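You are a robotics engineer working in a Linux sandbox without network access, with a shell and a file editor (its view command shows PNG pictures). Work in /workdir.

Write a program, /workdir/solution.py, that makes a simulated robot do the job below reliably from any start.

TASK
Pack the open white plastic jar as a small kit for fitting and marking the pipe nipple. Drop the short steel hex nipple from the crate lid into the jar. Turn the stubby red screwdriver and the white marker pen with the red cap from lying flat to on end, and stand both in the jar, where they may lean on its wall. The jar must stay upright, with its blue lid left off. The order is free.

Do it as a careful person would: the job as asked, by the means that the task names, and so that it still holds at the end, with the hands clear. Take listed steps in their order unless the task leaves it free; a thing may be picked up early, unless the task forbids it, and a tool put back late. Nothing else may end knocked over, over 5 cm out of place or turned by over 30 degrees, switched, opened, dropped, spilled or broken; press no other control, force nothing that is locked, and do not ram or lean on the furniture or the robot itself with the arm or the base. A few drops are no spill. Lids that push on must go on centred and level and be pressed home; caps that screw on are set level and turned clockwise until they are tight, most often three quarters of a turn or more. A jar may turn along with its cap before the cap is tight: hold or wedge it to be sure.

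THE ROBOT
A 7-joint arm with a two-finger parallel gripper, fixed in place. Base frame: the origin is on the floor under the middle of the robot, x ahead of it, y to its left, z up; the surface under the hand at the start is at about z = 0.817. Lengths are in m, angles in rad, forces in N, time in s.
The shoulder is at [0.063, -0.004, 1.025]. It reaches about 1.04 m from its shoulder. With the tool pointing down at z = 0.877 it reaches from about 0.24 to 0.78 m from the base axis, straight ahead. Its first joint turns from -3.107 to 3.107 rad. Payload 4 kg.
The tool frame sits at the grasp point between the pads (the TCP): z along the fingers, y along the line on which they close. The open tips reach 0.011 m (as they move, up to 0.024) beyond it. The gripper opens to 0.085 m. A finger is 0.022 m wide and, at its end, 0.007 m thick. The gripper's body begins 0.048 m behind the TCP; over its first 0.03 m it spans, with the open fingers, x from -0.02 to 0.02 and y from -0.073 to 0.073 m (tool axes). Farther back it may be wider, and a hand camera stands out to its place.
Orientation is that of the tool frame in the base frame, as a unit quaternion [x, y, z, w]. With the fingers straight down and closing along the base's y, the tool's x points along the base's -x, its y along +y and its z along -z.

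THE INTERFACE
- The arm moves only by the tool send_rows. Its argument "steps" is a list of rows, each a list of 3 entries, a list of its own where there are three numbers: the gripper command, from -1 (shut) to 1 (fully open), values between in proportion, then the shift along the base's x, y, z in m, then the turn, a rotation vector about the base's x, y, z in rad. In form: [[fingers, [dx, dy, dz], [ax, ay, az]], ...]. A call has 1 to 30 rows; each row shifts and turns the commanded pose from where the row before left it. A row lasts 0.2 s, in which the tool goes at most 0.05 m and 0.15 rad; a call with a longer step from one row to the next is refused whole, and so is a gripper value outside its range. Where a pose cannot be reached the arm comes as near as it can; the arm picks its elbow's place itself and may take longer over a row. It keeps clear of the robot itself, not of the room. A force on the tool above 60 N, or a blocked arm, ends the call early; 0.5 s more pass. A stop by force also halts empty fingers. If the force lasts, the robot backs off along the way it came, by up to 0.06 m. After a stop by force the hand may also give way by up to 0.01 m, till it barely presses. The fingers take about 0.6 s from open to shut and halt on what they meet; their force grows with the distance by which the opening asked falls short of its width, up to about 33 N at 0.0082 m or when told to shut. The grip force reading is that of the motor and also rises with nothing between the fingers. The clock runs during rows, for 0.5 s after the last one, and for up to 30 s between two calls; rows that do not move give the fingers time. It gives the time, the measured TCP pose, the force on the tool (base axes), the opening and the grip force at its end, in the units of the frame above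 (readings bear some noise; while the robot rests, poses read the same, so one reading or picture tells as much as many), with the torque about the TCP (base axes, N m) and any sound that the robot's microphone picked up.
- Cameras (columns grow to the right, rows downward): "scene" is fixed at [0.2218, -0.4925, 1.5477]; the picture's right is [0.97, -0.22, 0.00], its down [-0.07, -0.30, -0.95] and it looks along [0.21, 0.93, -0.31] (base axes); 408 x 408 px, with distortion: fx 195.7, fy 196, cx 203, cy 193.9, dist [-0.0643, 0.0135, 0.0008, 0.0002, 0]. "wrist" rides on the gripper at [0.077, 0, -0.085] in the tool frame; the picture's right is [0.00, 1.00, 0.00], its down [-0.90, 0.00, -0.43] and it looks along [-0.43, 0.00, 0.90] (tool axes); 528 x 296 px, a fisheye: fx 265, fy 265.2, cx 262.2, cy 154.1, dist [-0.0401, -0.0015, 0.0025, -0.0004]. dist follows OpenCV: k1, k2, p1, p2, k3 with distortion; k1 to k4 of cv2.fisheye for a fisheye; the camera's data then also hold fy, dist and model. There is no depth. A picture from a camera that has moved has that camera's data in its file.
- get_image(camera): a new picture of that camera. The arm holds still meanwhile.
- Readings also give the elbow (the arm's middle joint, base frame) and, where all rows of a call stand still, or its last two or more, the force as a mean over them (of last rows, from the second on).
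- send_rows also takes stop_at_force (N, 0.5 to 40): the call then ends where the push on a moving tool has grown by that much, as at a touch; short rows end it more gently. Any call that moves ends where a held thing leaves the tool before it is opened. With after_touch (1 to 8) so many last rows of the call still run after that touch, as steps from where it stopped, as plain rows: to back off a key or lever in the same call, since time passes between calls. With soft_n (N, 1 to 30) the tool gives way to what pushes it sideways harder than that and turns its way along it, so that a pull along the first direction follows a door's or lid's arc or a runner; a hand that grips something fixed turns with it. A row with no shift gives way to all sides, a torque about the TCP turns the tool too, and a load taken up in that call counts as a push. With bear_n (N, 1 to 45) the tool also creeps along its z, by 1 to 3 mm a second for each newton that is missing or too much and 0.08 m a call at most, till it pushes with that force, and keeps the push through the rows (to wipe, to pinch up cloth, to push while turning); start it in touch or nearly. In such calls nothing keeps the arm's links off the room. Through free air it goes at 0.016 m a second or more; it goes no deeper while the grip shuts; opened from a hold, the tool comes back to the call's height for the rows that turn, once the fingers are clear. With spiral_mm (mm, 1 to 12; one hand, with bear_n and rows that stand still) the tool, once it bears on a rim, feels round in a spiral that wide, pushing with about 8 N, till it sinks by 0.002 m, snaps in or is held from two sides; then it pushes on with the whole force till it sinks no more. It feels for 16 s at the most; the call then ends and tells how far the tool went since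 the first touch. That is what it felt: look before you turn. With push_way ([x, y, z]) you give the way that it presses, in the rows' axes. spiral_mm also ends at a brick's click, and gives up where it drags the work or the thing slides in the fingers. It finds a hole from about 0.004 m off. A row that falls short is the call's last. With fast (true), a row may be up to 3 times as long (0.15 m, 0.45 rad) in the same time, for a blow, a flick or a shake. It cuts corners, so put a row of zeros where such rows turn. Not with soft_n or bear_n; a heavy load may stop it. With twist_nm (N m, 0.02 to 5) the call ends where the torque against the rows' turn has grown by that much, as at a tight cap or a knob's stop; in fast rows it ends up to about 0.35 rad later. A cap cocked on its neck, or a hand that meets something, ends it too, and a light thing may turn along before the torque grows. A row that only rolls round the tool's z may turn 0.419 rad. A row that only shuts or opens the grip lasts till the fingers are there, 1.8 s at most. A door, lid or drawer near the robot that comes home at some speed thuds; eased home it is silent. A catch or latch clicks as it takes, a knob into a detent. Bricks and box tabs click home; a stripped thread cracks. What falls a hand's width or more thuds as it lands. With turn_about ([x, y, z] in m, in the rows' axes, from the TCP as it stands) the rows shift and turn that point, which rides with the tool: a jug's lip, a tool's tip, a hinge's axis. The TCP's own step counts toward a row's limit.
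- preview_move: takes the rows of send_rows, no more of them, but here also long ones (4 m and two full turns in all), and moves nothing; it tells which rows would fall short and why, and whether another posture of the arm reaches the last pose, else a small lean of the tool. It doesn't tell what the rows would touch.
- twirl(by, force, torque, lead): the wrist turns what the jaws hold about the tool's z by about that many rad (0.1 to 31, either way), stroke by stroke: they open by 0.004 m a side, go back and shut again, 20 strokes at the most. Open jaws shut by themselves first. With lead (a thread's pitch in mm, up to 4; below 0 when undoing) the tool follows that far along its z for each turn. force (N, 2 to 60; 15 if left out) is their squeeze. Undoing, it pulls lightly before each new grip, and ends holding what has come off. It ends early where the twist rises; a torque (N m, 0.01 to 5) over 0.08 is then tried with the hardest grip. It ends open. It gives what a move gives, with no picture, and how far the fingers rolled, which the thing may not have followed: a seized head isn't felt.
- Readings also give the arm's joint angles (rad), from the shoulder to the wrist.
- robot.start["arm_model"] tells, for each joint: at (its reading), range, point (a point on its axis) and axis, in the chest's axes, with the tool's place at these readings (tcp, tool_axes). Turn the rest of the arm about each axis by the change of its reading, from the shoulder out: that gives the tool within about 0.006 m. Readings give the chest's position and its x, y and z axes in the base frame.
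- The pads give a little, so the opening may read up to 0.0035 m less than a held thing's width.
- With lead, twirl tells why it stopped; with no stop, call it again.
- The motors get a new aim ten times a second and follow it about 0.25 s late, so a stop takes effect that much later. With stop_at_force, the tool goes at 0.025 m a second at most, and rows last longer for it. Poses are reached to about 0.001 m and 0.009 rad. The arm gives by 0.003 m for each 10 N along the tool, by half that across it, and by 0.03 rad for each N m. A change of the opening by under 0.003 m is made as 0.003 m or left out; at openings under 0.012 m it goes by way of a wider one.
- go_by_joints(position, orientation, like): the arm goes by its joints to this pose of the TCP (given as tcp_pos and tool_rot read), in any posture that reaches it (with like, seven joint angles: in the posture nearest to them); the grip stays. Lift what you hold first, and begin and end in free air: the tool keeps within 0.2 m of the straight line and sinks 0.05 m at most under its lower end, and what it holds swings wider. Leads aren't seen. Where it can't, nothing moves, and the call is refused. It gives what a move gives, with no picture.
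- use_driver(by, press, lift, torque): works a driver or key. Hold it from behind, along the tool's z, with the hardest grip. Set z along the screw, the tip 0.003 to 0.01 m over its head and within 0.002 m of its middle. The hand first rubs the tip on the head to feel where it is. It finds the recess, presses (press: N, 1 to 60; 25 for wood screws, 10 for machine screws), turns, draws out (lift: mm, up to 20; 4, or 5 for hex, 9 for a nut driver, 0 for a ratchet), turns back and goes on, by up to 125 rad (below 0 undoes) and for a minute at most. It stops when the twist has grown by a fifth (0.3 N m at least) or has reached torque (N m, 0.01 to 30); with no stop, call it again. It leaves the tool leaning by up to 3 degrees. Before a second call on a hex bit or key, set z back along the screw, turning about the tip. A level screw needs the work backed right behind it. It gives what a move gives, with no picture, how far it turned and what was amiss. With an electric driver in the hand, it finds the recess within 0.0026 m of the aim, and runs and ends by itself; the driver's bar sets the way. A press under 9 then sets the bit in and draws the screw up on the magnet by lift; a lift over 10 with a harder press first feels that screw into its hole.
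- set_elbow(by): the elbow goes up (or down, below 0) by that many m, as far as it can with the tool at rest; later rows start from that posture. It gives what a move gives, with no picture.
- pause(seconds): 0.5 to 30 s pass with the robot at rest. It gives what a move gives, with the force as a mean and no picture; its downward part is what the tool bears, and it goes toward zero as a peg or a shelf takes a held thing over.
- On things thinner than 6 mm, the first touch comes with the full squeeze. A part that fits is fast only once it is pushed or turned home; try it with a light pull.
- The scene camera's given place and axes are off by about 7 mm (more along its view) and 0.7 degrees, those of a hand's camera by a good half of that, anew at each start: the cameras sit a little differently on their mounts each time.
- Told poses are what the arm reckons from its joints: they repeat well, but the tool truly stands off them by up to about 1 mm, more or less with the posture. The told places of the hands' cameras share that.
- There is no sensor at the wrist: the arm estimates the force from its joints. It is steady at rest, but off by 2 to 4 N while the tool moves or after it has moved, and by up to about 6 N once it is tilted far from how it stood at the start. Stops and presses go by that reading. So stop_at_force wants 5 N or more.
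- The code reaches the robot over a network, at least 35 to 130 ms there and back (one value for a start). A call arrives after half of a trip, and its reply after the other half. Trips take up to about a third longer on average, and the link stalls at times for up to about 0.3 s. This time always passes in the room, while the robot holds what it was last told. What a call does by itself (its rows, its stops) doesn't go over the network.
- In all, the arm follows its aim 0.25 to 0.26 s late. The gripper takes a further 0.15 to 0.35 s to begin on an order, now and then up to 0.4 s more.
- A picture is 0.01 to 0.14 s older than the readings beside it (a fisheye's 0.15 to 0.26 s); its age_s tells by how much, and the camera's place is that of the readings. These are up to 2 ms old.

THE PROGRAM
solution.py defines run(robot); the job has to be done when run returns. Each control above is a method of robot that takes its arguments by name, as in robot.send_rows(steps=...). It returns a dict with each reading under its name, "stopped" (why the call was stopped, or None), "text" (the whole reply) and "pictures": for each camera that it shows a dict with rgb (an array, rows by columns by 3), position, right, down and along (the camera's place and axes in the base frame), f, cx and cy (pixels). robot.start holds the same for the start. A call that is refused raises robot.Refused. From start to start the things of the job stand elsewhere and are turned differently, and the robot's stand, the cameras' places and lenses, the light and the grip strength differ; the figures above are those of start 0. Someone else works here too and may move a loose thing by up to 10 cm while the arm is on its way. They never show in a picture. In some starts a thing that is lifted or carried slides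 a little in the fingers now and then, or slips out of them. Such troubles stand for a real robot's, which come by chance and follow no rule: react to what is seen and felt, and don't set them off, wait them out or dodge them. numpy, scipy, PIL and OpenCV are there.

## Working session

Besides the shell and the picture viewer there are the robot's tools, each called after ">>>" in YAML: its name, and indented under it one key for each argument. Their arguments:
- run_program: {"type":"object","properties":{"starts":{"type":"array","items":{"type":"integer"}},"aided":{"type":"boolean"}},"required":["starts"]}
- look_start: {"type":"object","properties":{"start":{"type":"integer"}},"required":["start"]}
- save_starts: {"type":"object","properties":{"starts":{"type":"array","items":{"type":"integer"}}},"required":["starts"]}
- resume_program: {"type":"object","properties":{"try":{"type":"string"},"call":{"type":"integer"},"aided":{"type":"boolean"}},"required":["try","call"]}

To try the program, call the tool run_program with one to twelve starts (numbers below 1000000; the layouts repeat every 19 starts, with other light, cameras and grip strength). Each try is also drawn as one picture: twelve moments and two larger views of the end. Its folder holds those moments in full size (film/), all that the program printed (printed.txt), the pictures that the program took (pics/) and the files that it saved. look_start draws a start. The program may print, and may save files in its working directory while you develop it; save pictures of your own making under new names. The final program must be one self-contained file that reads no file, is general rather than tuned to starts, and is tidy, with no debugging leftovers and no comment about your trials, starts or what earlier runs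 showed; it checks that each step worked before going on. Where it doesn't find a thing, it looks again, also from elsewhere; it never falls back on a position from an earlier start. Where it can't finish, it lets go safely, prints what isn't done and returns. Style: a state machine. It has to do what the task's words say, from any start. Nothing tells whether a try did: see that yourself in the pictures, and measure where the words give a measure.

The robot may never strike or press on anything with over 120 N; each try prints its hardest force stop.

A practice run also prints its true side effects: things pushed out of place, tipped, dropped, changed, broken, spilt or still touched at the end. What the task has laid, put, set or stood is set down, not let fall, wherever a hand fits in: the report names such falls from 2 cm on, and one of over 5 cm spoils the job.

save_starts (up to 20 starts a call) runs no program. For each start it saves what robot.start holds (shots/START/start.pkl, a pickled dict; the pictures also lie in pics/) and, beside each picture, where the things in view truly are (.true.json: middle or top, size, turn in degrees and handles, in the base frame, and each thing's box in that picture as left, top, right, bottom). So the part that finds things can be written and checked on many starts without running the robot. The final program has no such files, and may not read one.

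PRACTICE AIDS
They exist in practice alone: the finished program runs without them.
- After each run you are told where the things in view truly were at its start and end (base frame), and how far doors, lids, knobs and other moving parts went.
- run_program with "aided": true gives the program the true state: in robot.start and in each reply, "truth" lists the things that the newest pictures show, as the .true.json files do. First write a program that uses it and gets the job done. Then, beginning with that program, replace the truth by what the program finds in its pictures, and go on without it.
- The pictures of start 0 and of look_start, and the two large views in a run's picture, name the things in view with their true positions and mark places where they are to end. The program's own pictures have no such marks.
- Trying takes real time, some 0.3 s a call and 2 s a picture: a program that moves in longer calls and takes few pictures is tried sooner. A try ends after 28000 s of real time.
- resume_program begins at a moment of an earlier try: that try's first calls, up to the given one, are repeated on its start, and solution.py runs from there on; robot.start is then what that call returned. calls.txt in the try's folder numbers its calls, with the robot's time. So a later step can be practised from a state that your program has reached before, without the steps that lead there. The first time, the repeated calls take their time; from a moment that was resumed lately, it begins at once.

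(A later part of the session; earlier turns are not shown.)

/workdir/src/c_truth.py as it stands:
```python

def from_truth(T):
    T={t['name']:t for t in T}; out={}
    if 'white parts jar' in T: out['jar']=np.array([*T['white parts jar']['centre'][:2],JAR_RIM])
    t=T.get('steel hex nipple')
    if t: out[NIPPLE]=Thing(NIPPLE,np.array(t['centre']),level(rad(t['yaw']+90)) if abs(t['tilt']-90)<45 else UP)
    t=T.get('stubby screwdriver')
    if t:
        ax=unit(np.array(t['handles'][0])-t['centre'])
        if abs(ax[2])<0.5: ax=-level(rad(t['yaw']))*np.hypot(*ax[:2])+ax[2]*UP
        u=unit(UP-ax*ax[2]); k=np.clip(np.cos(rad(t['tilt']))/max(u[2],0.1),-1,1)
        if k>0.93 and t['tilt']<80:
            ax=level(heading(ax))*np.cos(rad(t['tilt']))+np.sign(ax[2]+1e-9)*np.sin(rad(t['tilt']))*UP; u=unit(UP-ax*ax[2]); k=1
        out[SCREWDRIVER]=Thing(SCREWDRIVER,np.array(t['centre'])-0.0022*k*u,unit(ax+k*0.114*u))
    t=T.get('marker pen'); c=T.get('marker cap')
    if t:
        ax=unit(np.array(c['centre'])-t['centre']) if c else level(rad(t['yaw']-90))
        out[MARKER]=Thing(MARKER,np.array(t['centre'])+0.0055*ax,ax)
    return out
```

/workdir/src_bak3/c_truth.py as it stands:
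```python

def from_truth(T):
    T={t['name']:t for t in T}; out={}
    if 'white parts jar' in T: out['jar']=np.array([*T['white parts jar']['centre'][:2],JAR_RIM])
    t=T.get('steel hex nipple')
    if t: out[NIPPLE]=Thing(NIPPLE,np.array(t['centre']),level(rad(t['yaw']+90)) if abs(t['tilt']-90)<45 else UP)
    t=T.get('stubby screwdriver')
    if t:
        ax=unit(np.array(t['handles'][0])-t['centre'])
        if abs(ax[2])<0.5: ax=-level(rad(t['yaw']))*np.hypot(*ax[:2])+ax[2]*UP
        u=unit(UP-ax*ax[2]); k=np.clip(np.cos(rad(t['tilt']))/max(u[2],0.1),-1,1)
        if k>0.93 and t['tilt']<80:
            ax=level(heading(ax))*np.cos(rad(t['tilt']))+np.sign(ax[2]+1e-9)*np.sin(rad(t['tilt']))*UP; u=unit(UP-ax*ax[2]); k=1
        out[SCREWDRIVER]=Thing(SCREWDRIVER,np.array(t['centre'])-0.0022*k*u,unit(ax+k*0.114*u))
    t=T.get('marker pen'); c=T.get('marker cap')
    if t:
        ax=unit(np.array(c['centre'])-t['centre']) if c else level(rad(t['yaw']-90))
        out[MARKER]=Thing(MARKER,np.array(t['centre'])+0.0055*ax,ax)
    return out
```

```bash
cd /workdir && ls && cat build.sh && wc -l src/*.py && cat src/c_eyes.py
```

```text
__pycache__
brief.py
build.sh
ev.py
exp1.py
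exp2.py
exp3.py
explib.py
kin.py
lg.py
nip.py
off.py
pics
runs
shots
show.sh
sol_debug_018.py
solution.py
src
src_bak1
src_bak2
src_bak3
start0
tmp
tools.py
#!/bin/bash
cd /workdir/src
P="a_head.py b_arm.py c1_view.py c2_rod.py c3_nipple.py c_eyes.py d_plan.py e_job.py"
case $1 in
 debug) cat $P c_truth.py z_debug.py $2 > ../solution.py;;
 final) cat $P > ../solution.py;;
esac
python3 -m py_compile ../solution.py
  116 src/a_head.py
  160 src/b_arm.py
  183 src/c1_view.py
  162 src/c2_rod.py
   96 src/c3_nipple.py
  164 src/c_eyes.py
   19 src/c_truth.py
  238 src/d_plan.py
  383 src/e_job.py
   26 src/x_collect.py
   16 src/x_inject.py
   12 src/x_reach.py
   44 src/z_debug.py
 1619 total


# ------------------------------------------------------------------ keeping track

class Eyes:
    """Takes pictures and keeps the world up to date with what they show."""

    def __init__(self, robot, arm, world):
        self.robot, self.arm, self.world = robot, arm, world
        self.camera = Camera()

    def look(self):
        picture = self.robot.get_image(camera="wrist")["pictures"]["wrist"]
        return View(picture, self.arm.pose, self.arm.opening, self.camera)

    def without_jar(self, view):
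        """The view with the jar and what stands in it blanked out."""
        return view.behind([Thing(JAR, self.world.jar - JAR.half * UP, UP), *self.world.contents()])

    def spot_jar(self, view, near, reach, least):
        """The middle of a rim of which at least that share shows, before the camera is known well."""
        rim = find_rim(view, near, reach, free_size=True)
        return [rim.centre] if rim and rim.share > least else []

    def calibrate(self, views):
        """Fit the camera to these views of the jar; tells whether they all show one rim."""
        self.camera.error[:] = 0
        rims = [find_rim(view, self.world.jar, 0.025, free_size=True) for view in views]
        pairs = [(view, rim) for view, rim in zip(views, rims) if rim and rim.share > 0.5]
        if len(pairs) >= 4:
            self.world.jar, misfit = fit_camera(*zip(*pairs), self.world.jar)
            if misfit < 0.0008:
                learn_colours(views, self.world.jar)
                return True
        self.camera.error[:] = 0
        return False

    def follow_jar(self, views, load=None):
        """Find the jar's rim where it was or, failing that, round about; tells whether it was seen."""
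        world = self.world
        views = [view.behind([load.in_base(view.pose)] if load else []) for view in views]
        for reach in (0.012, 0.13):
            rims = [rim for rim in (find_rim(view, world.jar, reach) for view in views) if rim and rim.share > 0.6]
            if 2 * len(rims) > len(views):
                world.move_jar(np.median([rim.centre for rim in rims], axis=0))
                return True
        return False

    def sees_mouth(self, view):
        """Whether a view from just over the jar shows its lit wall meeting its shaded mouth where it should."""
        jar = self.world.jar
        ways = np.array([level(heading(view.origin - jar) + angle) for angle in rad(np.arange(-50, 51, 5))])
        wall, mouth = view.tones(jar + np.array([JAR_RADIUS * ways - 0.007 * UP, 0.032 * ways + 0.003 * UP]))[0]
        return np.percentile(wall - mouth, 35) > 0.3

    def note_rods(self, view):
        """Note the rods that this view shows lying about."""
        world, view = self.world, self.without_jar(view)
        for shape in set(RODS) - {thing.shape for thing in world.contents()}:
            for score, rod in find_rods(view, shape)[:1]:
                if score > 0.65:
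                    world.things[shape] = rod

    def guesses(self, view, shape):
        """Poses at which the view may show the thing, the likeliest first."""
        view = self.without_jar(view)
        if shape is NIPPLE:
            finds = find_nipples([view], view.origin, 0.25, (LID, BENCH))
        else:
            finds = find_rods(view, shape)
        guesses = []
        for score, thing in finds:
            if score > 0.45 and all(np.linalg.norm(thing.centre - guess.centre) > 0.02 for guess in guesses):
                guesses.append(thing)
        return guesses[:3]

    def measure(self, views, guess):
        """The thing's pose from several views of it, or None if they do not bear the guess out."""
        views = [self.without_jar(view) for view in views]
        if guess.shape is NIPPLE:
            finds = find_nipples(views, guess.centre, 0.03, (LID, BENCH))
            return finds[0][1] if finds and finds[0][0] > 0.48 else None
        finds = [find for view in views for find in find_rods(view, guess.shape)
                 if np.linalg.norm(find[1].centre - guess.centre) < 0.06]
        score, rod = max(finds, key=lambda find: find[0], default=(0, None))
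        if score < 0.6:
            return None
        patches = patches_of(views, rod, 0.025)
        rod = fit_rod(patches, rod, free_moves(rod, 0.01, 0.15))[0]
        for ground in (BENCH, LID):
            flat = guess.shape.lying(rod.centre, heading(rod.axis), ground)
            if abs(flat.centre[2] - rod.centre[2]) < 0.006 and flat.axis @ rod.axis > np.cos(rad(10)):
                rod = fit_rod(patches, flat, level_moves(flat, 0.01, 0.15))[0]
                break
        return rod if red_match(patches, rod) > 0.6 else None

    def confirm(self, view, thing):
        """The thing's pose, set right by a view from close by, or None if it no longer lies there."""
        view = self.without_jar(view)
        if thing.shape is NIPPLE:
            grid = level_grid(thing.centre + (STRIPE - NIPPLE.rest) * UP, 0.034, 0.001)
            near = np.linalg.norm((grid - thing.centre)[..., :2], axis=2) < 0.007
            match = stripe_match(view, grid, [heading(thing.axis)])[0] * near
            return thing if match.max() > 0.4 else None
        patches = patches_of([view], thing)
        rod = fit_rod(patches, thing, level_moves(thing, 0.004, 0.08))[0]
        return rod if red_match(patches, rod) > 0.55 and np.linalg.norm(rod.centre - thing.centre) < 0.008 else None

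    def in_hand(self, view, load):
        """How the held rod (tool frame) sits now: it may have slid between the pads, or pivoted on them."""
        if load.shape is NIPPLE:
            return load
        pose, fits = view.pose, []
        pads = (finger_reach(view.opening) - 0.012) * UP
        for pivot in rad([0, -15, 15]):
            turn = Rotation.from_rotvec([0, pivot, 0]).as_matrix()
            rod = Thing(load.shape, pads + turn @ (load.centre - pads), turn @ load.axis).in_base(pose)
            hinge, arm = pose.R[:, 1], rod.centre - pose.p - pose.R @ pads
            moves = [(*(0.006 * rod.axis), 0, 0, 0), (*(0.002 * np.cross(hinge, rod.axis)), 0, 0, 0),
                     (*(0.12 * np.cross(hinge, arm)), *(0.12 * np.cross(hinge, rod.axis))),
                     (*(0.0005 * hinge), 0, 0, 0), (*(0.015 * (arm @ rod.axis) * hinge), *(0.015 * hinge))]
            fits.append(fit_rod(patches_of([view], load.in_base(pose), 0.03), rod, moves))
        return min(fits, key=lambda fit: fit[1])[0].in_tool(pose)

    def bare_test(self, views, thing):
        """A function that tells whether a laid thing would have a margin of bare plank all round it."""
        step, half = 0.004, 0.32
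        grid = level_grid(np.append(thing.centre[:2], BENCH), half, step)
        votes = np.zeros(grid.shape[:2])
        for view in views:
            seen = view.sample(self.without_jar(view).behind([thing]).free, grid) > 0.99
            light, cool, pink = view.tones(grid)
            glare = 0.05 * np.clip((light - np.log(200)) / 0.15, 0, 1)
            votes += seen * np.where((np.abs(cool - self.camera.plank) < 0.065 + glare) & (pink < 0.11), 1, -0.9)
        own = np.linalg.norm((grid[..., None, :] - thing.balls()[0])[..., :2], axis=3).min(axis=2) < 0.035
        bare = cv2.medianBlur(((votes > 0) | (votes == 0) & own).astype(np.uint8), 5)
        room = step * cv2.distanceTransform(np.pad(bare, 1), cv2.DIST_L2, 5)[1:-1, 1:-1]

        def is_bare(laid, margin):
            centres, radii = laid.balls()
            columns, rows = np.clip(np.rint((centres - grid[0, 0])[:, :2] / step).astype(int), 0, len(room) - 1).T
            return np.all(room[rows, columns] > margin + radii)
        return is_bare

    def look_inside(self, views, shapes):
        """Find these things in the jar.  A rod that is not there is forgotten; the nipple may lie hidden."""
        world = self.world
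        patches = [Patch(view, np.vstack([world.jar + 0.05 * HOOP + z * UP for z in (-0.06, 0, 0.06)]), 0.01)
                   for view in views]
        rods = {shape: thing for shape, thing in world.things.items() if shape in RODS}
        for shape in (shape for shape in RODS if shape in shapes):
            expected = rods.pop(shape, None)
            rod = find_rod_in_jar(patches, shape, world.jar, list(rods.values()), expected)
            if red_match(patches, rod, list(rods.values())) > 0.6:
                rods[shape] = world.things[shape] = rod
            elif expected and world.in_jar(expected):
                del world.things[shape]
        if NIPPLE in shapes:
            standing = [rod for rod in rods.values() if world.in_jar(rod)]
            score, nipple = find_nipple_in_jar([view.behind(standing) for view in views], world.jar)
            if score > (0.2 if standing else 0.11):
                world.things[NIPPLE] = nipple
            elif not standing and NIPPLE in world.things and world.in_jar(world.things[NIPPLE]):
                del world.things[NIPPLE]
```

```bash
cd /workdir && cat src/a_head.py src/c2_rod.py
```

```text
"""Pack the open jar: drop the hex nipple in, then stand the screwdriver and the marker in it.

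A rod (screwdriver, marker) is gripped near one end with the hand slanted along it, so that
pitching the hand by a right angle brings it on end.  A rod that lies badly for that is first
turned on the bench.  Things are found with the wrist camera, and every step is checked.
"""
import copy
from collections import namedtuple

import cv2
import numpy as np
from scipy.optimize import least_squares
from scipy.spatial.transform import Rotation

rad = np.radians
UP = np.array([0.0, 0.0, 1.0])

BENCH = 0.817                   # height of the plank that the jar stands on
LID = BENCH - 0.017             # height of the crate lid between the planks
JAR_RIM = BENCH + 0.088
JAR_FLOOR = BENCH + 0.004
JAR_BORE, JAR_RADIUS = 0.039, 0.044


# ------------------------------------------------------------------ things

def unit(v):
    return v / (np.linalg.norm(v, axis=-1, keepdims=True) + 1e-12)


def level(angle):
    return np.array([np.cos(angle), np.sin(angle), 0.0])


def heading(v):
    return np.arctan2(v[1], v[0])


def ring(count):
    return np.array([level(a) for a in np.linspace(0, 2 * np.pi, count, endpoint=False)])


HOOP = ring(20)


class Shape:
    """A body of revolution, from (station in mm, radius in mm, colour from there on).

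    `width` is its width in the grip.  Lying, its middle is `rest` high and its axis rises by `slope`.
    """

    def __init__(self, name, outline, width, rest, slope=0.0):
        self.name, self.width, self.rest, self.slope = name, width, rest, slope
        stations, radii, colours = zip(*outline)
        self.half = stations[-1] / 2000
        self.stations, self.radii = np.divide(stations, 1000) - self.half, np.divide(radii, 1000)
        self.colours = np.array(colours[:-1])

    def radius(self, s):
        return np.interp(s, self.stations, self.radii)

    def lying(self, place, angle, ground=BENCH):
        axis = np.cos(self.slope) * level(angle) + np.sin(self.slope) * UP
        return Thing(self, np.append(place[:2], ground + self.rest), axis)


STEEL, RED, BLACK, WHITE = range(4)
NIPPLE = Shape("nipple", [(0, 9, STEEL), (15, 9.5, STEEL), (15.1, 12, STEEL), (21.9, 12, STEEL), (22, 9.5, STEEL),
                          (37, 9, None)], 0.024, 0.0105)
SCREWDRIVER = Shape("screwdriver", [(0, 0.5, STEEL), (4, 3, STEEL), (43.8, 3, RED), (43.9, 11.2, RED), (47, 13, RED),
                                    (54.7, 11.8, BLACK), (61, 14.8, BLACK), (68, 16.5, BLACK), (78, 17.5, BLACK),
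                                    (86.3, 16.5, RED), (90.5, 13.3, RED), (93.5, 5, RED), (95, 0, None)],
                    0.036, 0.0135, rad(6.5))
MARKER = Shape("marker", [(0, 7, RED), (12, 7.5, WHITE), (12.1, 8.6, WHITE), (52, 8.6, WHITE), (93, 8.6, RED),
                          (93.1, 9, RED), (115, 9, RED), (137, 8, None)], 0.020, 0.009)
RODS = (SCREWDRIVER, MARKER)
JAR = Shape("jar", [(0, 44, WHITE), (44, 44, WHITE), (88, 42, None)], 0.088, 0.044)


class Thing(namedtuple("Thing", "shape centre axis")):
    """A shape at a place; the axis runs from tip to butt, or from tail to cap."""

    def at(self, s):
        return self.centre + np.multiply.outer(s, self.axis)

    def balls(self):
        """Centres and radii of balls that fill it."""
        s = np.linspace(-self.shape.half, self.shape.half, int(self.shape.half / 0.003))
        r = self.shape.radius(s)
        inner = self.shape.half - 0.6 * r
        return self.at(np.clip(s, -inner, inner)), r

    def hoops(self):
        """Points round it at each station."""
        side = unit(np.cross(UP + 1e-6, self.axis))
        ways = HOOP[:, :2] @ np.array([side, np.cross(self.axis, side)])
        return self.at(self.shape.stations)[:, None] + self.shape.radii[:, None, None] * ways

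    def lowest(self):
        return np.min(self.at(self.shape.stations)[:, 2] - self.shape.radii * np.hypot(*self.axis[:2]))

    def highest(self):
        return np.max(self.at(self.shape.stations)[:, 2] + self.shape.radii * np.hypot(*self.axis[:2]))

    def foot(self):
        return self.at(-np.sign(self.axis[2]) * self.shape.half)

    def lean(self):
        return np.arccos(min(1.0, abs(self.axis[2])))

    def in_tool(self, pose):
        return Thing(self.shape, (self.centre - pose.p) @ pose.R, self.axis @ pose.R)

    def in_base(self, pose):
        return Thing(self.shape, pose.p + pose.R @ self.centre, pose.R @ self.axis)



# ------------------------------------------------------------------ finding the rods

class Patch:
    """The part of a view round a point, at about a millimetre a pixel, to compare models with."""

    FINE = 4                    # models are drawn this many times finer

    def __init__(self, view, points, margin):
        self.view = view
        per_metre = view.picture["f"] / np.linalg.norm(points.mean(axis=0) - view.origin)
        self.scale = min(1.0, 1000 / per_metre)
        pixels, limit = view.project(points), view.red.shape[::-1]
        self.corner = np.clip(pixels.min(axis=0) - margin * per_metre, 0, np.subtract(limit, 8)).astype(int)
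        far = np.clip(pixels.max(axis=0) + margin * per_metre, self.corner + 8, limit).astype(int)
        window = np.s_[self.corner[1]:far[1], self.corner[0]:far[0]]
        self.red, self.free = (cv2.resize(image[window], None, fx=self.scale, fy=self.scale,
                                          interpolation=cv2.INTER_AREA) for image in (view.red, view.free))

    def draw(self, things):
        """How red each pixel would be with these things in view."""
        canvas, pieces = np.zeros(np.multiply(self.red.shape, self.FINE), np.uint8), []
        for thing in things:
            pixels = (self.view.project(thing.hoops()) - self.corner + 0.5) * self.scale * self.FINE - 0.5
            pixels = (8 * pixels).astype(np.int32)
            middles = thing.at((thing.shape.stations[1:] + thing.shape.stations[:-1]) / 2)
            distances = np.linalg.norm(middles - self.view.origin, axis=1)
            pieces += [(distances[k], pixels[k:k + 2].reshape(-1, 2), red)
                       for k, red in enumerate(thing.shape.colours == RED)]
        for _, pixels, red in sorted(pieces, key=lambda piece: -piece[0]):
            cv2.fillConvexPoly(canvas, cv2.convexHull(pixels), 255 * int(red), shift=3)
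        return cv2.resize(canvas, self.red.shape[::-1], interpolation=cv2.INTER_AREA).astype(np.float32) / 255

    def misfit(self, things, blur):
        return cv2.GaussianBlur((self.draw(things) - self.red) * self.free, (0, 0), blur).ravel()


def fit_rod(patches, rod, spreads, others=(), blurs=(3, 1.2)):
    """Move the rod till its red parts match.  Each spread is a likely move: (shift of middle, change of axis)."""
    spreads = np.reshape(spreads, (-1, 6))
    steps = 0.0005 / np.linalg.norm(spreads * (1, 1, 1, 0.04, 0.04, 0.04), axis=1)

    def moved(x):
        move = x @ spreads
        return Thing(rod.shape, rod.centre + move[:3], unit(rod.axis + move[3:]))

    def misfit(x, blur):
        return np.concatenate([0.5 * patch.misfit([moved(x), *others], blur) for patch in patches] + [x])

    x = np.zeros(len(spreads))
    for blur in blurs:
        now = misfit(x, blur)
        for _ in range(6):
            slopes = np.array([(misfit(x + step, blur) - now) / step.sum() for step in np.diag(steps)])
            change = np.linalg.solve(slopes @ slopes.T, -slopes @ now)
            trials = [(x + share * change, misfit(x + share * change, blur)) for share in (0.4, 1, 2)]
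            best = min(trials, key=lambda trial: trial[1] @ trial[1])
            if best[1] @ best[1] > 0.998 * now @ now:
                break
            x, now = best
    return moved(x), now @ now


def red_match(patches, rod, others=()):
    """The overlap (0 to 1) of the red that is seen at the rod with the red that it should show."""
    both = either = 0.0
    for patch in patches:
        rest = patch.draw(others)
        own = np.maximum(patch.draw([rod, *others]) - rest, 0) * patch.free
        seen = np.maximum(patch.red - rest, 0) * patch.free * cv2.dilate(own, np.ones((7, 7)))
        both, either = both + np.minimum(own, seen).sum(), either + np.maximum(own, seen).sum()
    return both / max(either, 40.0 * len(patches))


def level_moves(rod, shift, turn):
    """The spreads of a thing that may slide and swivel on the ground."""
    return [(shift, 0, 0, 0, 0, 0), (0, shift, 0, 0, 0, 0), (0, 0, 0, *(turn * np.cross(UP, rod.axis)))]


def free_moves(rod, shift, turn):
    side = unit(np.cross(UP + 1e-6, rod.axis))
    return [(*way, 0, 0, 0) for way in shift * np.eye(3)] + [(0, 0, 0, *(turn * way))
                                                            for way in (side, np.cross(rod.axis, side))]


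def patches_of(views, thing, margin=0.015):
    return [Patch(view, thing.hoops().reshape(-1, 3), margin) for view in views]


def likeness(view, rods):
    """For rods of one shape lying flat: how well (0 to 1) the picture shows the colour of each stretch."""
    shape = rods[0].shape
    stations = np.arange(0.003 - shape.half, shape.half - 0.004, 0.002)
    colours, radii = shape.colours[np.searchsorted(shape.stations, stations) - 1], shape.radius(stations)[:, None]
    points, axes = np.array([rod.at(stations) for rod in rods]), np.array([rod.axis for rod in rods])[:, None]
    aside = unit(np.cross(view.origin - points, axes))
    facing = points + radii * np.cross(axes, aside)
    body = view.tones(facing)
    left, right = (view.tones(points + side * (radii + 0.008) * aside) for side in (1, -1))
    grey = (body[1] - np.minimum(left[1], right[1]) - 0.02) / 0.04
    signs = {RED: view.sample(view.red, facing),
             BLACK: (np.maximum(left[0], right[0]) - body[0] - 0.2) / 0.2,
             WHITE: np.minimum(grey, (body[0] - np.minimum(left[0], right[0]) + 0.4) / 0.2),
             STEEL: (body[1] - np.maximum(left[1], right[1])) / 0.04}
    free = view.sample(view.free, facing)
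    stretches = np.split(np.arange(len(stations)), np.flatnonzero(np.diff(colours)) + 1)
    return np.mean([np.mean((free * np.clip(signs[colours[part[0]]], 0, 1) + 0.3 * (1 - free))[:, part], axis=1)
                    for part in stretches], axis=0)


def find_rods(view, shape):
    """Matches (0 to 1) and poses of lying rods of this shape at the picture's red spots, the best first."""
    _, _, stats, middles = cv2.connectedComponentsWithStats((view.red * view.free > 0.5).astype(np.uint8))
    anchor = 0.002 if shape is SCREWDRIVER else 0.046       # station of its largest red part
    height, found = BENCH + shape.rest + 0.7 * shape.radius(anchor), []
    for area, spot in zip(stats[1:, cv2.CC_STAT_AREA], view.on_plane(middles[1:], height)):
        distance = np.linalg.norm(spot - view.origin)
        if distance > 0.55 or not 1e-4 < area * (distance / view.picture["f"]) ** 2 < 2e-3:
            continue
        rods = [shape.lying(spot - anchor * level(angle), angle) for angle in rad(np.arange(0, 360, 3))]
        likes = likeness(view, rods)
        if likes.max() > 0.5:
            rod = rods[np.argmax(likes + np.roll(likes, 1) + np.roll(likes, -1))]
            patches = patches_of([view], rod, 0.025)
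            rod = fit_rod(patches, rod, level_moves(rod, 0.01, 0.3))[0]
            found.append((red_match(patches, rod) * likeness(view, [rod])[0], rod))
    return sorted(found, key=lambda find: -find[0])


def find_rod_in_jar(patches, shape, jar, others, expected):
    """The pose, standing or leaning on the jar's floor, in which the rod best explains the red that is seen.

    Where the pictures leave it open, the rod's foot is taken to be where it is expected.
    """
    def on_floor(foot, top, end):
        reach = min(np.linalg.norm(top - foot), 1.75 * shape.half)
        way = unit(reach * unit(top - foot) + np.sqrt(4 * shape.half ** 2 - reach ** 2) * UP)
        return Thing(shape, np.append(jar[:2], JAR_FLOOR) + foot + shape.half * way, end * way)

    def cost(choice):
        return np.sum(patches[len(patches) // 2].misfit([on_floor(*choice), *others], 2) ** 2)

    feet = np.vstack([np.zeros(3), 0.017 * ring(6), 0.033 * ring(12)])
    tops = np.vstack([np.zeros(3), 0.012 * ring(8), 0.024 * ring(16)])
    if shape is MARKER:
        tops = np.vstack([tops, 0.036 * ring(20), 0.05 * ring(24), 0.064 * ring(28)])
    choices = sorted(((share * 0.03 * unit(top), top, end) for top in tops for share in (-1, 0, 0.7)
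                      for end in ((1, -1) if shape is MARKER else (1,))), key=cost)[:5]
    starts = [(on_floor(*min(((foot, top, end) for foot in feet), key=cost)), 0.015, 1.0) for _, top, end in choices]
    if expected and expected.lean() < rad(45):
        foot = (expected.foot() - jar) * (1, 1, 0)
        choice = min(((foot, top, np.sign(expected.axis[2])) for top in tops), key=cost)
        starts.append((on_floor(*choice), 0.0007, 0.75))
    fits = []
    for rod, skid, weight in starts:
        end = np.sign(rod.axis[2])
        moves = [(*(0.002 * UP), 0, 0, 0)] + [(*move, 0, 0, 0) for move in skid * ring(4)[:2]]
        moves += [(*(shape.half * move), *(end * move)) for move in 0.3 * np.cross(end * rod.axis, ring(4)[:2])]
        rod, misfit = fit_rod(patches, rod, moves, others)
        fits.append((weight * misfit, rod))
    return min(fits, key=lambda fit: fit[0])[1]
```

```bash
cd /workdir && cat src/e_job.py
```

```text
# ------------------------------------------------------------------ the job

class Job:
    """The state machine: each state is a method that returns the next one, or None at the end."""

    ORDER = (NIPPLE, SCREWDRIVER, MARKER)
    TRIES, SEARCHES = 14, 3     # for each thing: attempts, and searches of the whole bench
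    MAX_LEAN = rad(38)
    CALIBRATION_VIEWS = ((0.19, 85, -25, (0.11, -0.03)), (0.19, 85, 0, (-0.07, -0.02)), (0.17, 0, -15, (0, 0.02)),
                         (0.19, -85, -25, (-0.11, -0.03)), (0.21, -85, -45, (0.07, -0.04)))

    def __init__(self, robot):
        self.arm, self.world = Arm(robot), World()
        self.planner, self.eyes = Planner(self.arm, self.world), Eyes(robot, self.arm, self.world)
        self.lookouts = [point for distance, step in ((0.25, 32), (0.45, 25), (0.33, 20))
                         for point in self.fan(self.arm.p, distance, step)]
        self.calibrations = 0
        self.tries, self.searches = dict.fromkeys(self.ORDER, 0), dict.fromkeys(self.ORDER, 0)
        self.packed = set()
        self.shape = self.grip = self.lay = self.load = self.entry = self.release = None
        self.views, self.approaches = [], 0
        self.missed = False         # the look from the hovering hand did not find the thing
        self.lies_still = False     # and yet it was found in the same place again
        self.failed_grips, self.blocked_feet, self.fell_at = [], [], []

    # -- moves

    def travel(self, pose):
        """Go over everything to the pose.  Where the arm's posture stands in the way, change it high up."""
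        arm, planner = self.arm, self.planner
        height = self.world.ceiling(self.load and self.shape)
        if arm.elbow_drift > (1.2 if self.load else 0.6):
            arm.follow([planner.raised(arm.pose, height + 0.06, self.load)])
            arm.swing(arm.pose)
        for _ in range(3):
            route = planner.route(arm.pose, pose, height, self.load)
            if route and arm.follow(route):
                return True
            if self.load and not self.holding():
                break
            arm.follow([planner.raised(arm.pose, height + 0.06, self.load)])
            if not arm.swing(planner.raised(pose, height + 0.06, self.load)):
                arm.swing(planner.view_pose(arm.shoulder + 0.45 * level(arm.polar(pose.p)[0]), BENCH + 0.42))
        return False

    def fan(self, point, distance, step, offset=0.0):
        """Points on an arc round the arm, from the point's bearing (plus `offset` steps) outward to both sides."""
        bearing = self.arm.polar(point)[0] + offset * rad(step)
        return [self.arm.shoulder + distance * level(bearing + rad(step) * k) for k in (0, -1, 1, -2, 2, -3, 3)]

    def look_at(self, pose):
        """The view from that pose, or none if the arm cannot get there."""
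        if pose and self.travel(self.planner.raised(pose, self.world.ceiling() + 0.02)):
            return [self.eyes.look()]
        return []

    def look_from(self, point, height=0.3):
        return self.look_at(self.planner.view_pose(point, BENCH + height))

    def look_round(self, point, height):
        """Three views from above, a little way off to three sides."""
        bearing = self.arm.polar(point)[0]
        return [view for side in rad([70, 180, -70])
                for view in self.look_from(point + 0.045 * level(bearing + side), height)]

    def jar_moved(self, views):
        """Look for the jar in these views; tells whether it stands elsewhere than it did."""
        before = self.world.jar
        self.eyes.follow_jar(views, self.load)
        return np.linalg.norm(self.world.jar - before) > 0.008

    def holding(self):
        return self.grip.width - 0.007 < self.arm.opening < self.grip.width + 0.005

    def in_mouth(self):
        """Whether the jar is still under the hand.  After two more looks at it from above, it is taken to be."""
        return self.approaches > 2 or self.eyes.sees_mouth(self.eyes.look())

    def let_go(self):
        """Open a little and draw the fingers back along their length."""
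        self.arm.grip(self.arm.opening + 0.007)
        self.load = None
        pose = self.arm.pose
        self.arm.follow([pose.shifted(0.01 * UP - 0.05 * pose.R[:, 2])], step=0.012)

    # -- states

    def begin(self):
        """Go into the posture that the planning assumes."""
        self.arm.swing(self.planner.view_pose(self.lookouts[0], BENCH + 0.38))
        return self.survey

    def survey(self):
        """Look for the jar from the next lookout, and make sure of it from straight above."""
        if not self.lookouts:
            print("The jar was not found.")
            return self.finish
        self.views = self.look_from(self.lookouts.pop(0), 0.38)
        for guess in [spot for view in self.views for spot in self.eyes.spot_jar(view, view.origin, 0.33, 0.6)]:
            for view in self.look_from(guess, 0.33):
                self.views.append(view)
                spots = self.eyes.spot_jar(view, guess, 0.11, 0.8)
                if spots:
                    self.world.jar = spots[0]
                    return self.calibrate
        return self.survey

    def calibrate(self):
        """Look at the jar's rim from several sides to learn how the camera really sits on the hand."""
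        views = self.views[-1:]
        for distance, roll, tilt, aside in self.CALIBRATION_VIEWS:
            pose = self.planner.aimed_pose(self.world.jar, distance, rad(roll), rad(tilt), aside)
            if self.arm.slack(self.planner.raised(pose, self.world.ceiling() + 0.02)) > 0.05:
                views += self.look_at(pose)
        self.calibrations += 1
        if not self.eyes.calibrate(views):
            if self.calibrations < 3:
                self.lookouts[:0] = self.fan(self.world.jar, 0.25, 25)[:3]
            return self.survey
        for view in self.views:
            self.eyes.note_rods(view)
        return self.choose

    def choose(self):
        """Take up the first thing that is not in the jar yet."""
        self.load = None
        for shape in self.ORDER:
            if shape not in self.packed and self.tries[shape] < self.TRIES and self.searches[shape] < self.SEARCHES:
                if shape is not self.shape:
                    self.failed_grips, self.blocked_feet, self.fell_at = [], [], []
                self.shape = shape
                self.tries[shape] += 1
                return self.locate
        return self.finish

    def locate(self):
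        """Find the thing where it was last seen or else anywhere on the bench, each time from other places."""
        shape, world, again = self.shape, self.world, self.searches[self.shape]
        self.arm.grip(0.085)
        known = world.things.pop(shape, None)
        arcs = ((0.22, 35), (0.4, 30), (0.64, 25))[::-1 if shape is NIPPLE else 1]
        points = [point for distance, step in arcs
                  for point in self.fan(world.jar, distance + 0.035 * again, step, again / self.SEARCHES)]
        for point in ([known.centre] if known else self.fell_at) + points:
            for view in self.look_from(point):
                self.eyes.follow_jar([view])
                self.eyes.note_rods(view)
                for guess in self.eyes.guesses(view, shape):
                    self.views = self.look_round(guess.centre, 0.28)
                    thing = self.eyes.measure(self.views, guess)
                    if thing:
                        self.lies_still = known and np.linalg.norm(thing.centre - known.centre) < 0.005 and self.missed
                        world.things[shape], self.missed = thing, False
                        return self.plan
        world.things.pop(shape, None)
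        self.searches[shape] += 1
        return self.inspect

    def plan(self):
        """Choose a grip that packs the thing or, if there is none, one that lays it better."""
        thing, planner = self.world.things[self.shape], self.planner
        self.lay = None
        packing = sorted((g for g in packing_grips(self.shape) if g not in self.failed_grips),
                         key=lambda g: sum(g.width == failed.width for failed in self.failed_grips))
        turning = [g for g in turning_grips(self.shape) if g not in self.failed_grips and self.shape is not NIPPLE]
        is_bare = self.eyes.bare_test(self.views, thing)
        for gap, slack in ((0.008, 0.12), (0.002, 0.06), (-0.006, 0.06)):
            self.grip = planner.choose_grip(thing, packing, gap, slack)
            if self.grip:
                return self.pick
            for grip in turning:
                if planner.choose_grip(thing, [grip], gap, slack):
                    self.grip = grip
                    self.lay = planner.choose_lay(thing, grip, is_bare)
                    if self.lay:
                        return self.pick
        self.failed_grips = []
        self.tries[self.shape] += 3
        return self.choose

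    def pick(self):
        """Hover, make sure that the thing still lies there, grip it and lift it."""
        arm, grip, thing = self.arm, self.grip, self.world.things[self.shape]
        arm.grip(grip.opening)
        hover = self.planner.raised(grip_pose(thing, grip).shifted(0.06 * UP), self.world.ceiling())
        arrived = self.travel(hover)
        if arm.elbow_drift > 1.1:       # setting out anew brings the elbow up while the hand is still empty
            arrived = self.travel(hover)
        if not arrived:
            self.failed_grips.append(grip)
            return self.choose
        for height in (None, 0.045):
            if height:
                arm.follow([grip_pose(thing, grip).shifted(height * UP)])
            view = self.eyes.look()
            seen = self.eyes.confirm(view, thing)
            self.missed = not (seen or self.lies_still)
            if self.jar_moved([view]) or self.missed:
                return self.choose
            thing = seen or thing
        self.world.things[self.shape] = thing
        self.approaches = 0
        pose = grip_pose(thing, grip)
        arm.follow([pose.shifted(0.035 * UP)])
        arm.lower(pose)
        if arm.p[2] < pose.p[2] + 0.004:
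            arm.grip(0)
            if self.holding():
                self.load = thing.in_tool(arm.pose)
                self.load = self.load._replace(centre=self.load.centre * (1, 0, 1))
                arm.follow([arm.pose.shifted(0.025 * UP)], step=0.015)
                return self.turn if self.lay else self.carry
            arm.grip(grip.opening)
        self.failed_grips.append(grip)
        arm.follow([arm.pose.shifted(0.05 * UP)])
        return self.choose

    def lost(self):
        """The grip has failed: put the thing back if it still hangs in the fingers, else look where it fell."""
        self.arm.grip(0)
        if not self.arm.is_empty:
            return self.put_back
        print(f"The {self.shape.name} slipped out of the fingers.")
        self.world.things.pop(self.shape, None)
        self.fell_at = [self.arm.p]
        return self.inspect

    def turn(self):
        """Lay the rod down with its new heading."""
        arm, world, load = self.arm, self.world, self.load
        end = grip_pose(self.lay, self.grip)
        above = end.shifted(0.025 * UP)
        route = self.planner.route(arm.pose, above, max(BENCH, world.things[self.shape].lowest()) + 0.02, load)
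        if route and all(min(world.gap(self.planner.hull(p, arm.opening), ignore=self.shape),
                             world.gap(*load.in_base(p).balls(), ignore=self.shape)) > 0.004 for p in route[2:]):
            arrived = self.holding() and arm.follow(route)
        else:
            arrived = self.holding() and self.travel(above)
        if not self.holding():
            return self.lost
        if not arrived:
            self.failed_grips.append(self.grip)
        return self.set_down

    def set_down(self):
        """Lower the thing till it touches the bench, and let go."""
        arm = self.arm
        arm.lower(arm.pose.shifted((LID - 0.005 - self.load.in_base(arm.pose).lowest()) * UP))
        self.world.things[self.shape] = self.load.in_base(arm.pose)
        arm.grip(self.grip.opening)
        self.load = None
        arm.follow([arm.pose.shifted(0.05 * UP)], step=0.02)
        return self.choose

    def aim(self):
        """Choose how to go into the jar and where to let go, for the load as it now sits in the fingers."""
        if self.shape is NIPPLE:
            poses = [self.planner.choose_drop(self.load, self.arm.opening + 0.006, self.arm.pose)] * 2
        else:
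            poses = self.planner.choose_stand(self.load, self.arm.pose, self.blocked_feet)
        self.entry, self.release = poses or (None, None)
        return poses is not None

    def carry(self):
        """Bring the thing beside the jar, look at both, then bring it over the jar and look again."""
        world, height = self.world, self.world.ceiling(self.shape)
        self.approaches += 1
        if not self.holding():
            return self.lost
        if self.approaches > 6 or not self.aim():
            return self.put_back
        yaw = self.release.yaw
        aside = level(yaw + np.pi / 2) * np.copysign(0.07, np.sin(self.arm.polar(world.jar)[0] - yaw))
        for goal in (Pose(world.jar + aside + 0.04 * level(yaw), yaw, 0.0), None):
            arrived = self.travel(self.planner.raised(goal or self.release, height + (0.04 if goal else 0), self.load))
            if not self.holding():
                return self.lost
            if not arrived:
                return self.put_back
            view, before = self.eyes.look(), world.jar
            self.load = self.eyes.in_hand(view, self.load)
            if not self.eyes.follow_jar([view], self.load) and goal:
                return self.seek_jar
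            if np.linalg.norm(world.jar - before) > 0.008:
                return self.carry
            if not self.aim():
                return self.put_back
        return self.drop if self.shape is NIPPLE else self.stand

    def seek_jar(self):
        """Look for the jar from higher up and from more than one side, with the thing in the hand."""
        jar, yaw = self.world.jar, self.release.yaw
        for way in 0.08 * ring(3):
            pose = self.planner.raised(Pose(jar + way + 0.04 * level(yaw), yaw, 0.0), JAR_RIM + 0.12, self.load)
            if self.travel(pose) and self.eyes.follow_jar([self.eyes.look()], self.load):
                return self.carry
        return self.put_back if self.holding() else self.lost

    def put_back(self):
        """Take the thing back to where it lay."""
        self.failed_grips.append(self.grip)
        self.travel(grip_pose(self.world.things[self.shape], self.grip).shifted(0.03 * UP))
        return self.lost if self.arm.is_empty else self.set_down

    def drop(self):
        """Reach into the jar and let the nipple go."""
        arm = self.arm
        arm.follow([self.planner.raised(self.release, JAR_RIM + 0.008, self.load)])
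        arm.lower(self.release)
        if not self.holding():
            return self.lost
        if not self.in_mouth():
            return self.carry
        self.world.things[NIPPLE] = self.load.in_base(arm.pose)
        self.let_go()
        return self.inspect

    def stand(self):
        """Lower the rod till it touches the jar's floor, bring its foot into place, and let go."""
        arm, entry, release = self.arm, self.entry, self.release
        above = [self.planner.raised(pose, self.world.ceiling(self.shape), self.load) for pose in (release, entry)]
        if not (self.travel(above[0]) and arm.follow(above[1:])):
            return self.put_back if self.holding() else self.lost
        arm.lower(entry.shifted(-0.004 * UP))
        if not self.holding():
            return self.lost
        short = (arm.p[2] - entry.p[2]) * UP
        blocked = short[2] > 0.008
        if blocked:
            self.blocked_feet.append((self.load.in_base(entry).foot() - self.world.jar)[:2])
        if blocked or not self.in_mouth():
            arm.follow(above[::-1], step=0.02)
            return self.carry
        if np.linalg.norm(entry.R - release.R) > 0.02:
            arm.follow([pose.shifted(short + 0.003 * UP) for pose in (entry, release)], step=0.002, turn=0.02)
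            arm.follow([release.shifted(short)], step=0.002)
        self.world.things[self.shape] = self.load.in_base(arm.pose)
        self.let_go()
        return self.inspect

    def inspect(self):
        """Look into the jar and note what is packed."""
        self.load = None
        self.arm.follow([self.planner.raised(self.arm.pose, self.world.ceiling())])
        self.arm.grip(0.085)
        views = self.look_round(self.world.jar, 0.3)
        if self.jar_moved(views):
            views = self.look_round(self.world.jar, 0.3)
        if views:
            self.eyes.look_inside(views, self.packed | {self.shape})
        self.packed = {shape for shape, thing in self.world.things.items()
                       if self.world.in_jar(thing) and (shape is NIPPLE or thing.lean() < self.MAX_LEAN)}
        for shape, thing in self.world.things.items():
            if self.world.in_jar(thing) and shape not in self.packed:
                self.tries[shape] = self.TRIES
        return self.choose

    def recover(self):
        """After a refused call or a fit that broke down: put back what is held, and take the step up anew."""
        if self.load:
            return self.put_back
        return self.choose if self.shape else self.survey

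    def finish(self):
        """Take the hand clear."""
        self.arm.follow([self.planner.raised(self.arm.pose, self.world.ceiling() + 0.08)])

    def report(self):
        undone = [shape.name for shape in self.ORDER if shape not in self.packed]
        print("Not packed: " + ", ".join(undone) + "." if undone else "All three things are in the jar.")


def run(robot):
    job = Job(robot)
    state, faults = job.begin, 0
    while state and faults < 10:
        try:
            state = state()
        except (robot.Refused, ValueError, cv2.error) as fault:
            print(f"The step '{state.__name__}' failed: {fault}")
            state, faults = job.recover, faults + 1
    job.report()
```

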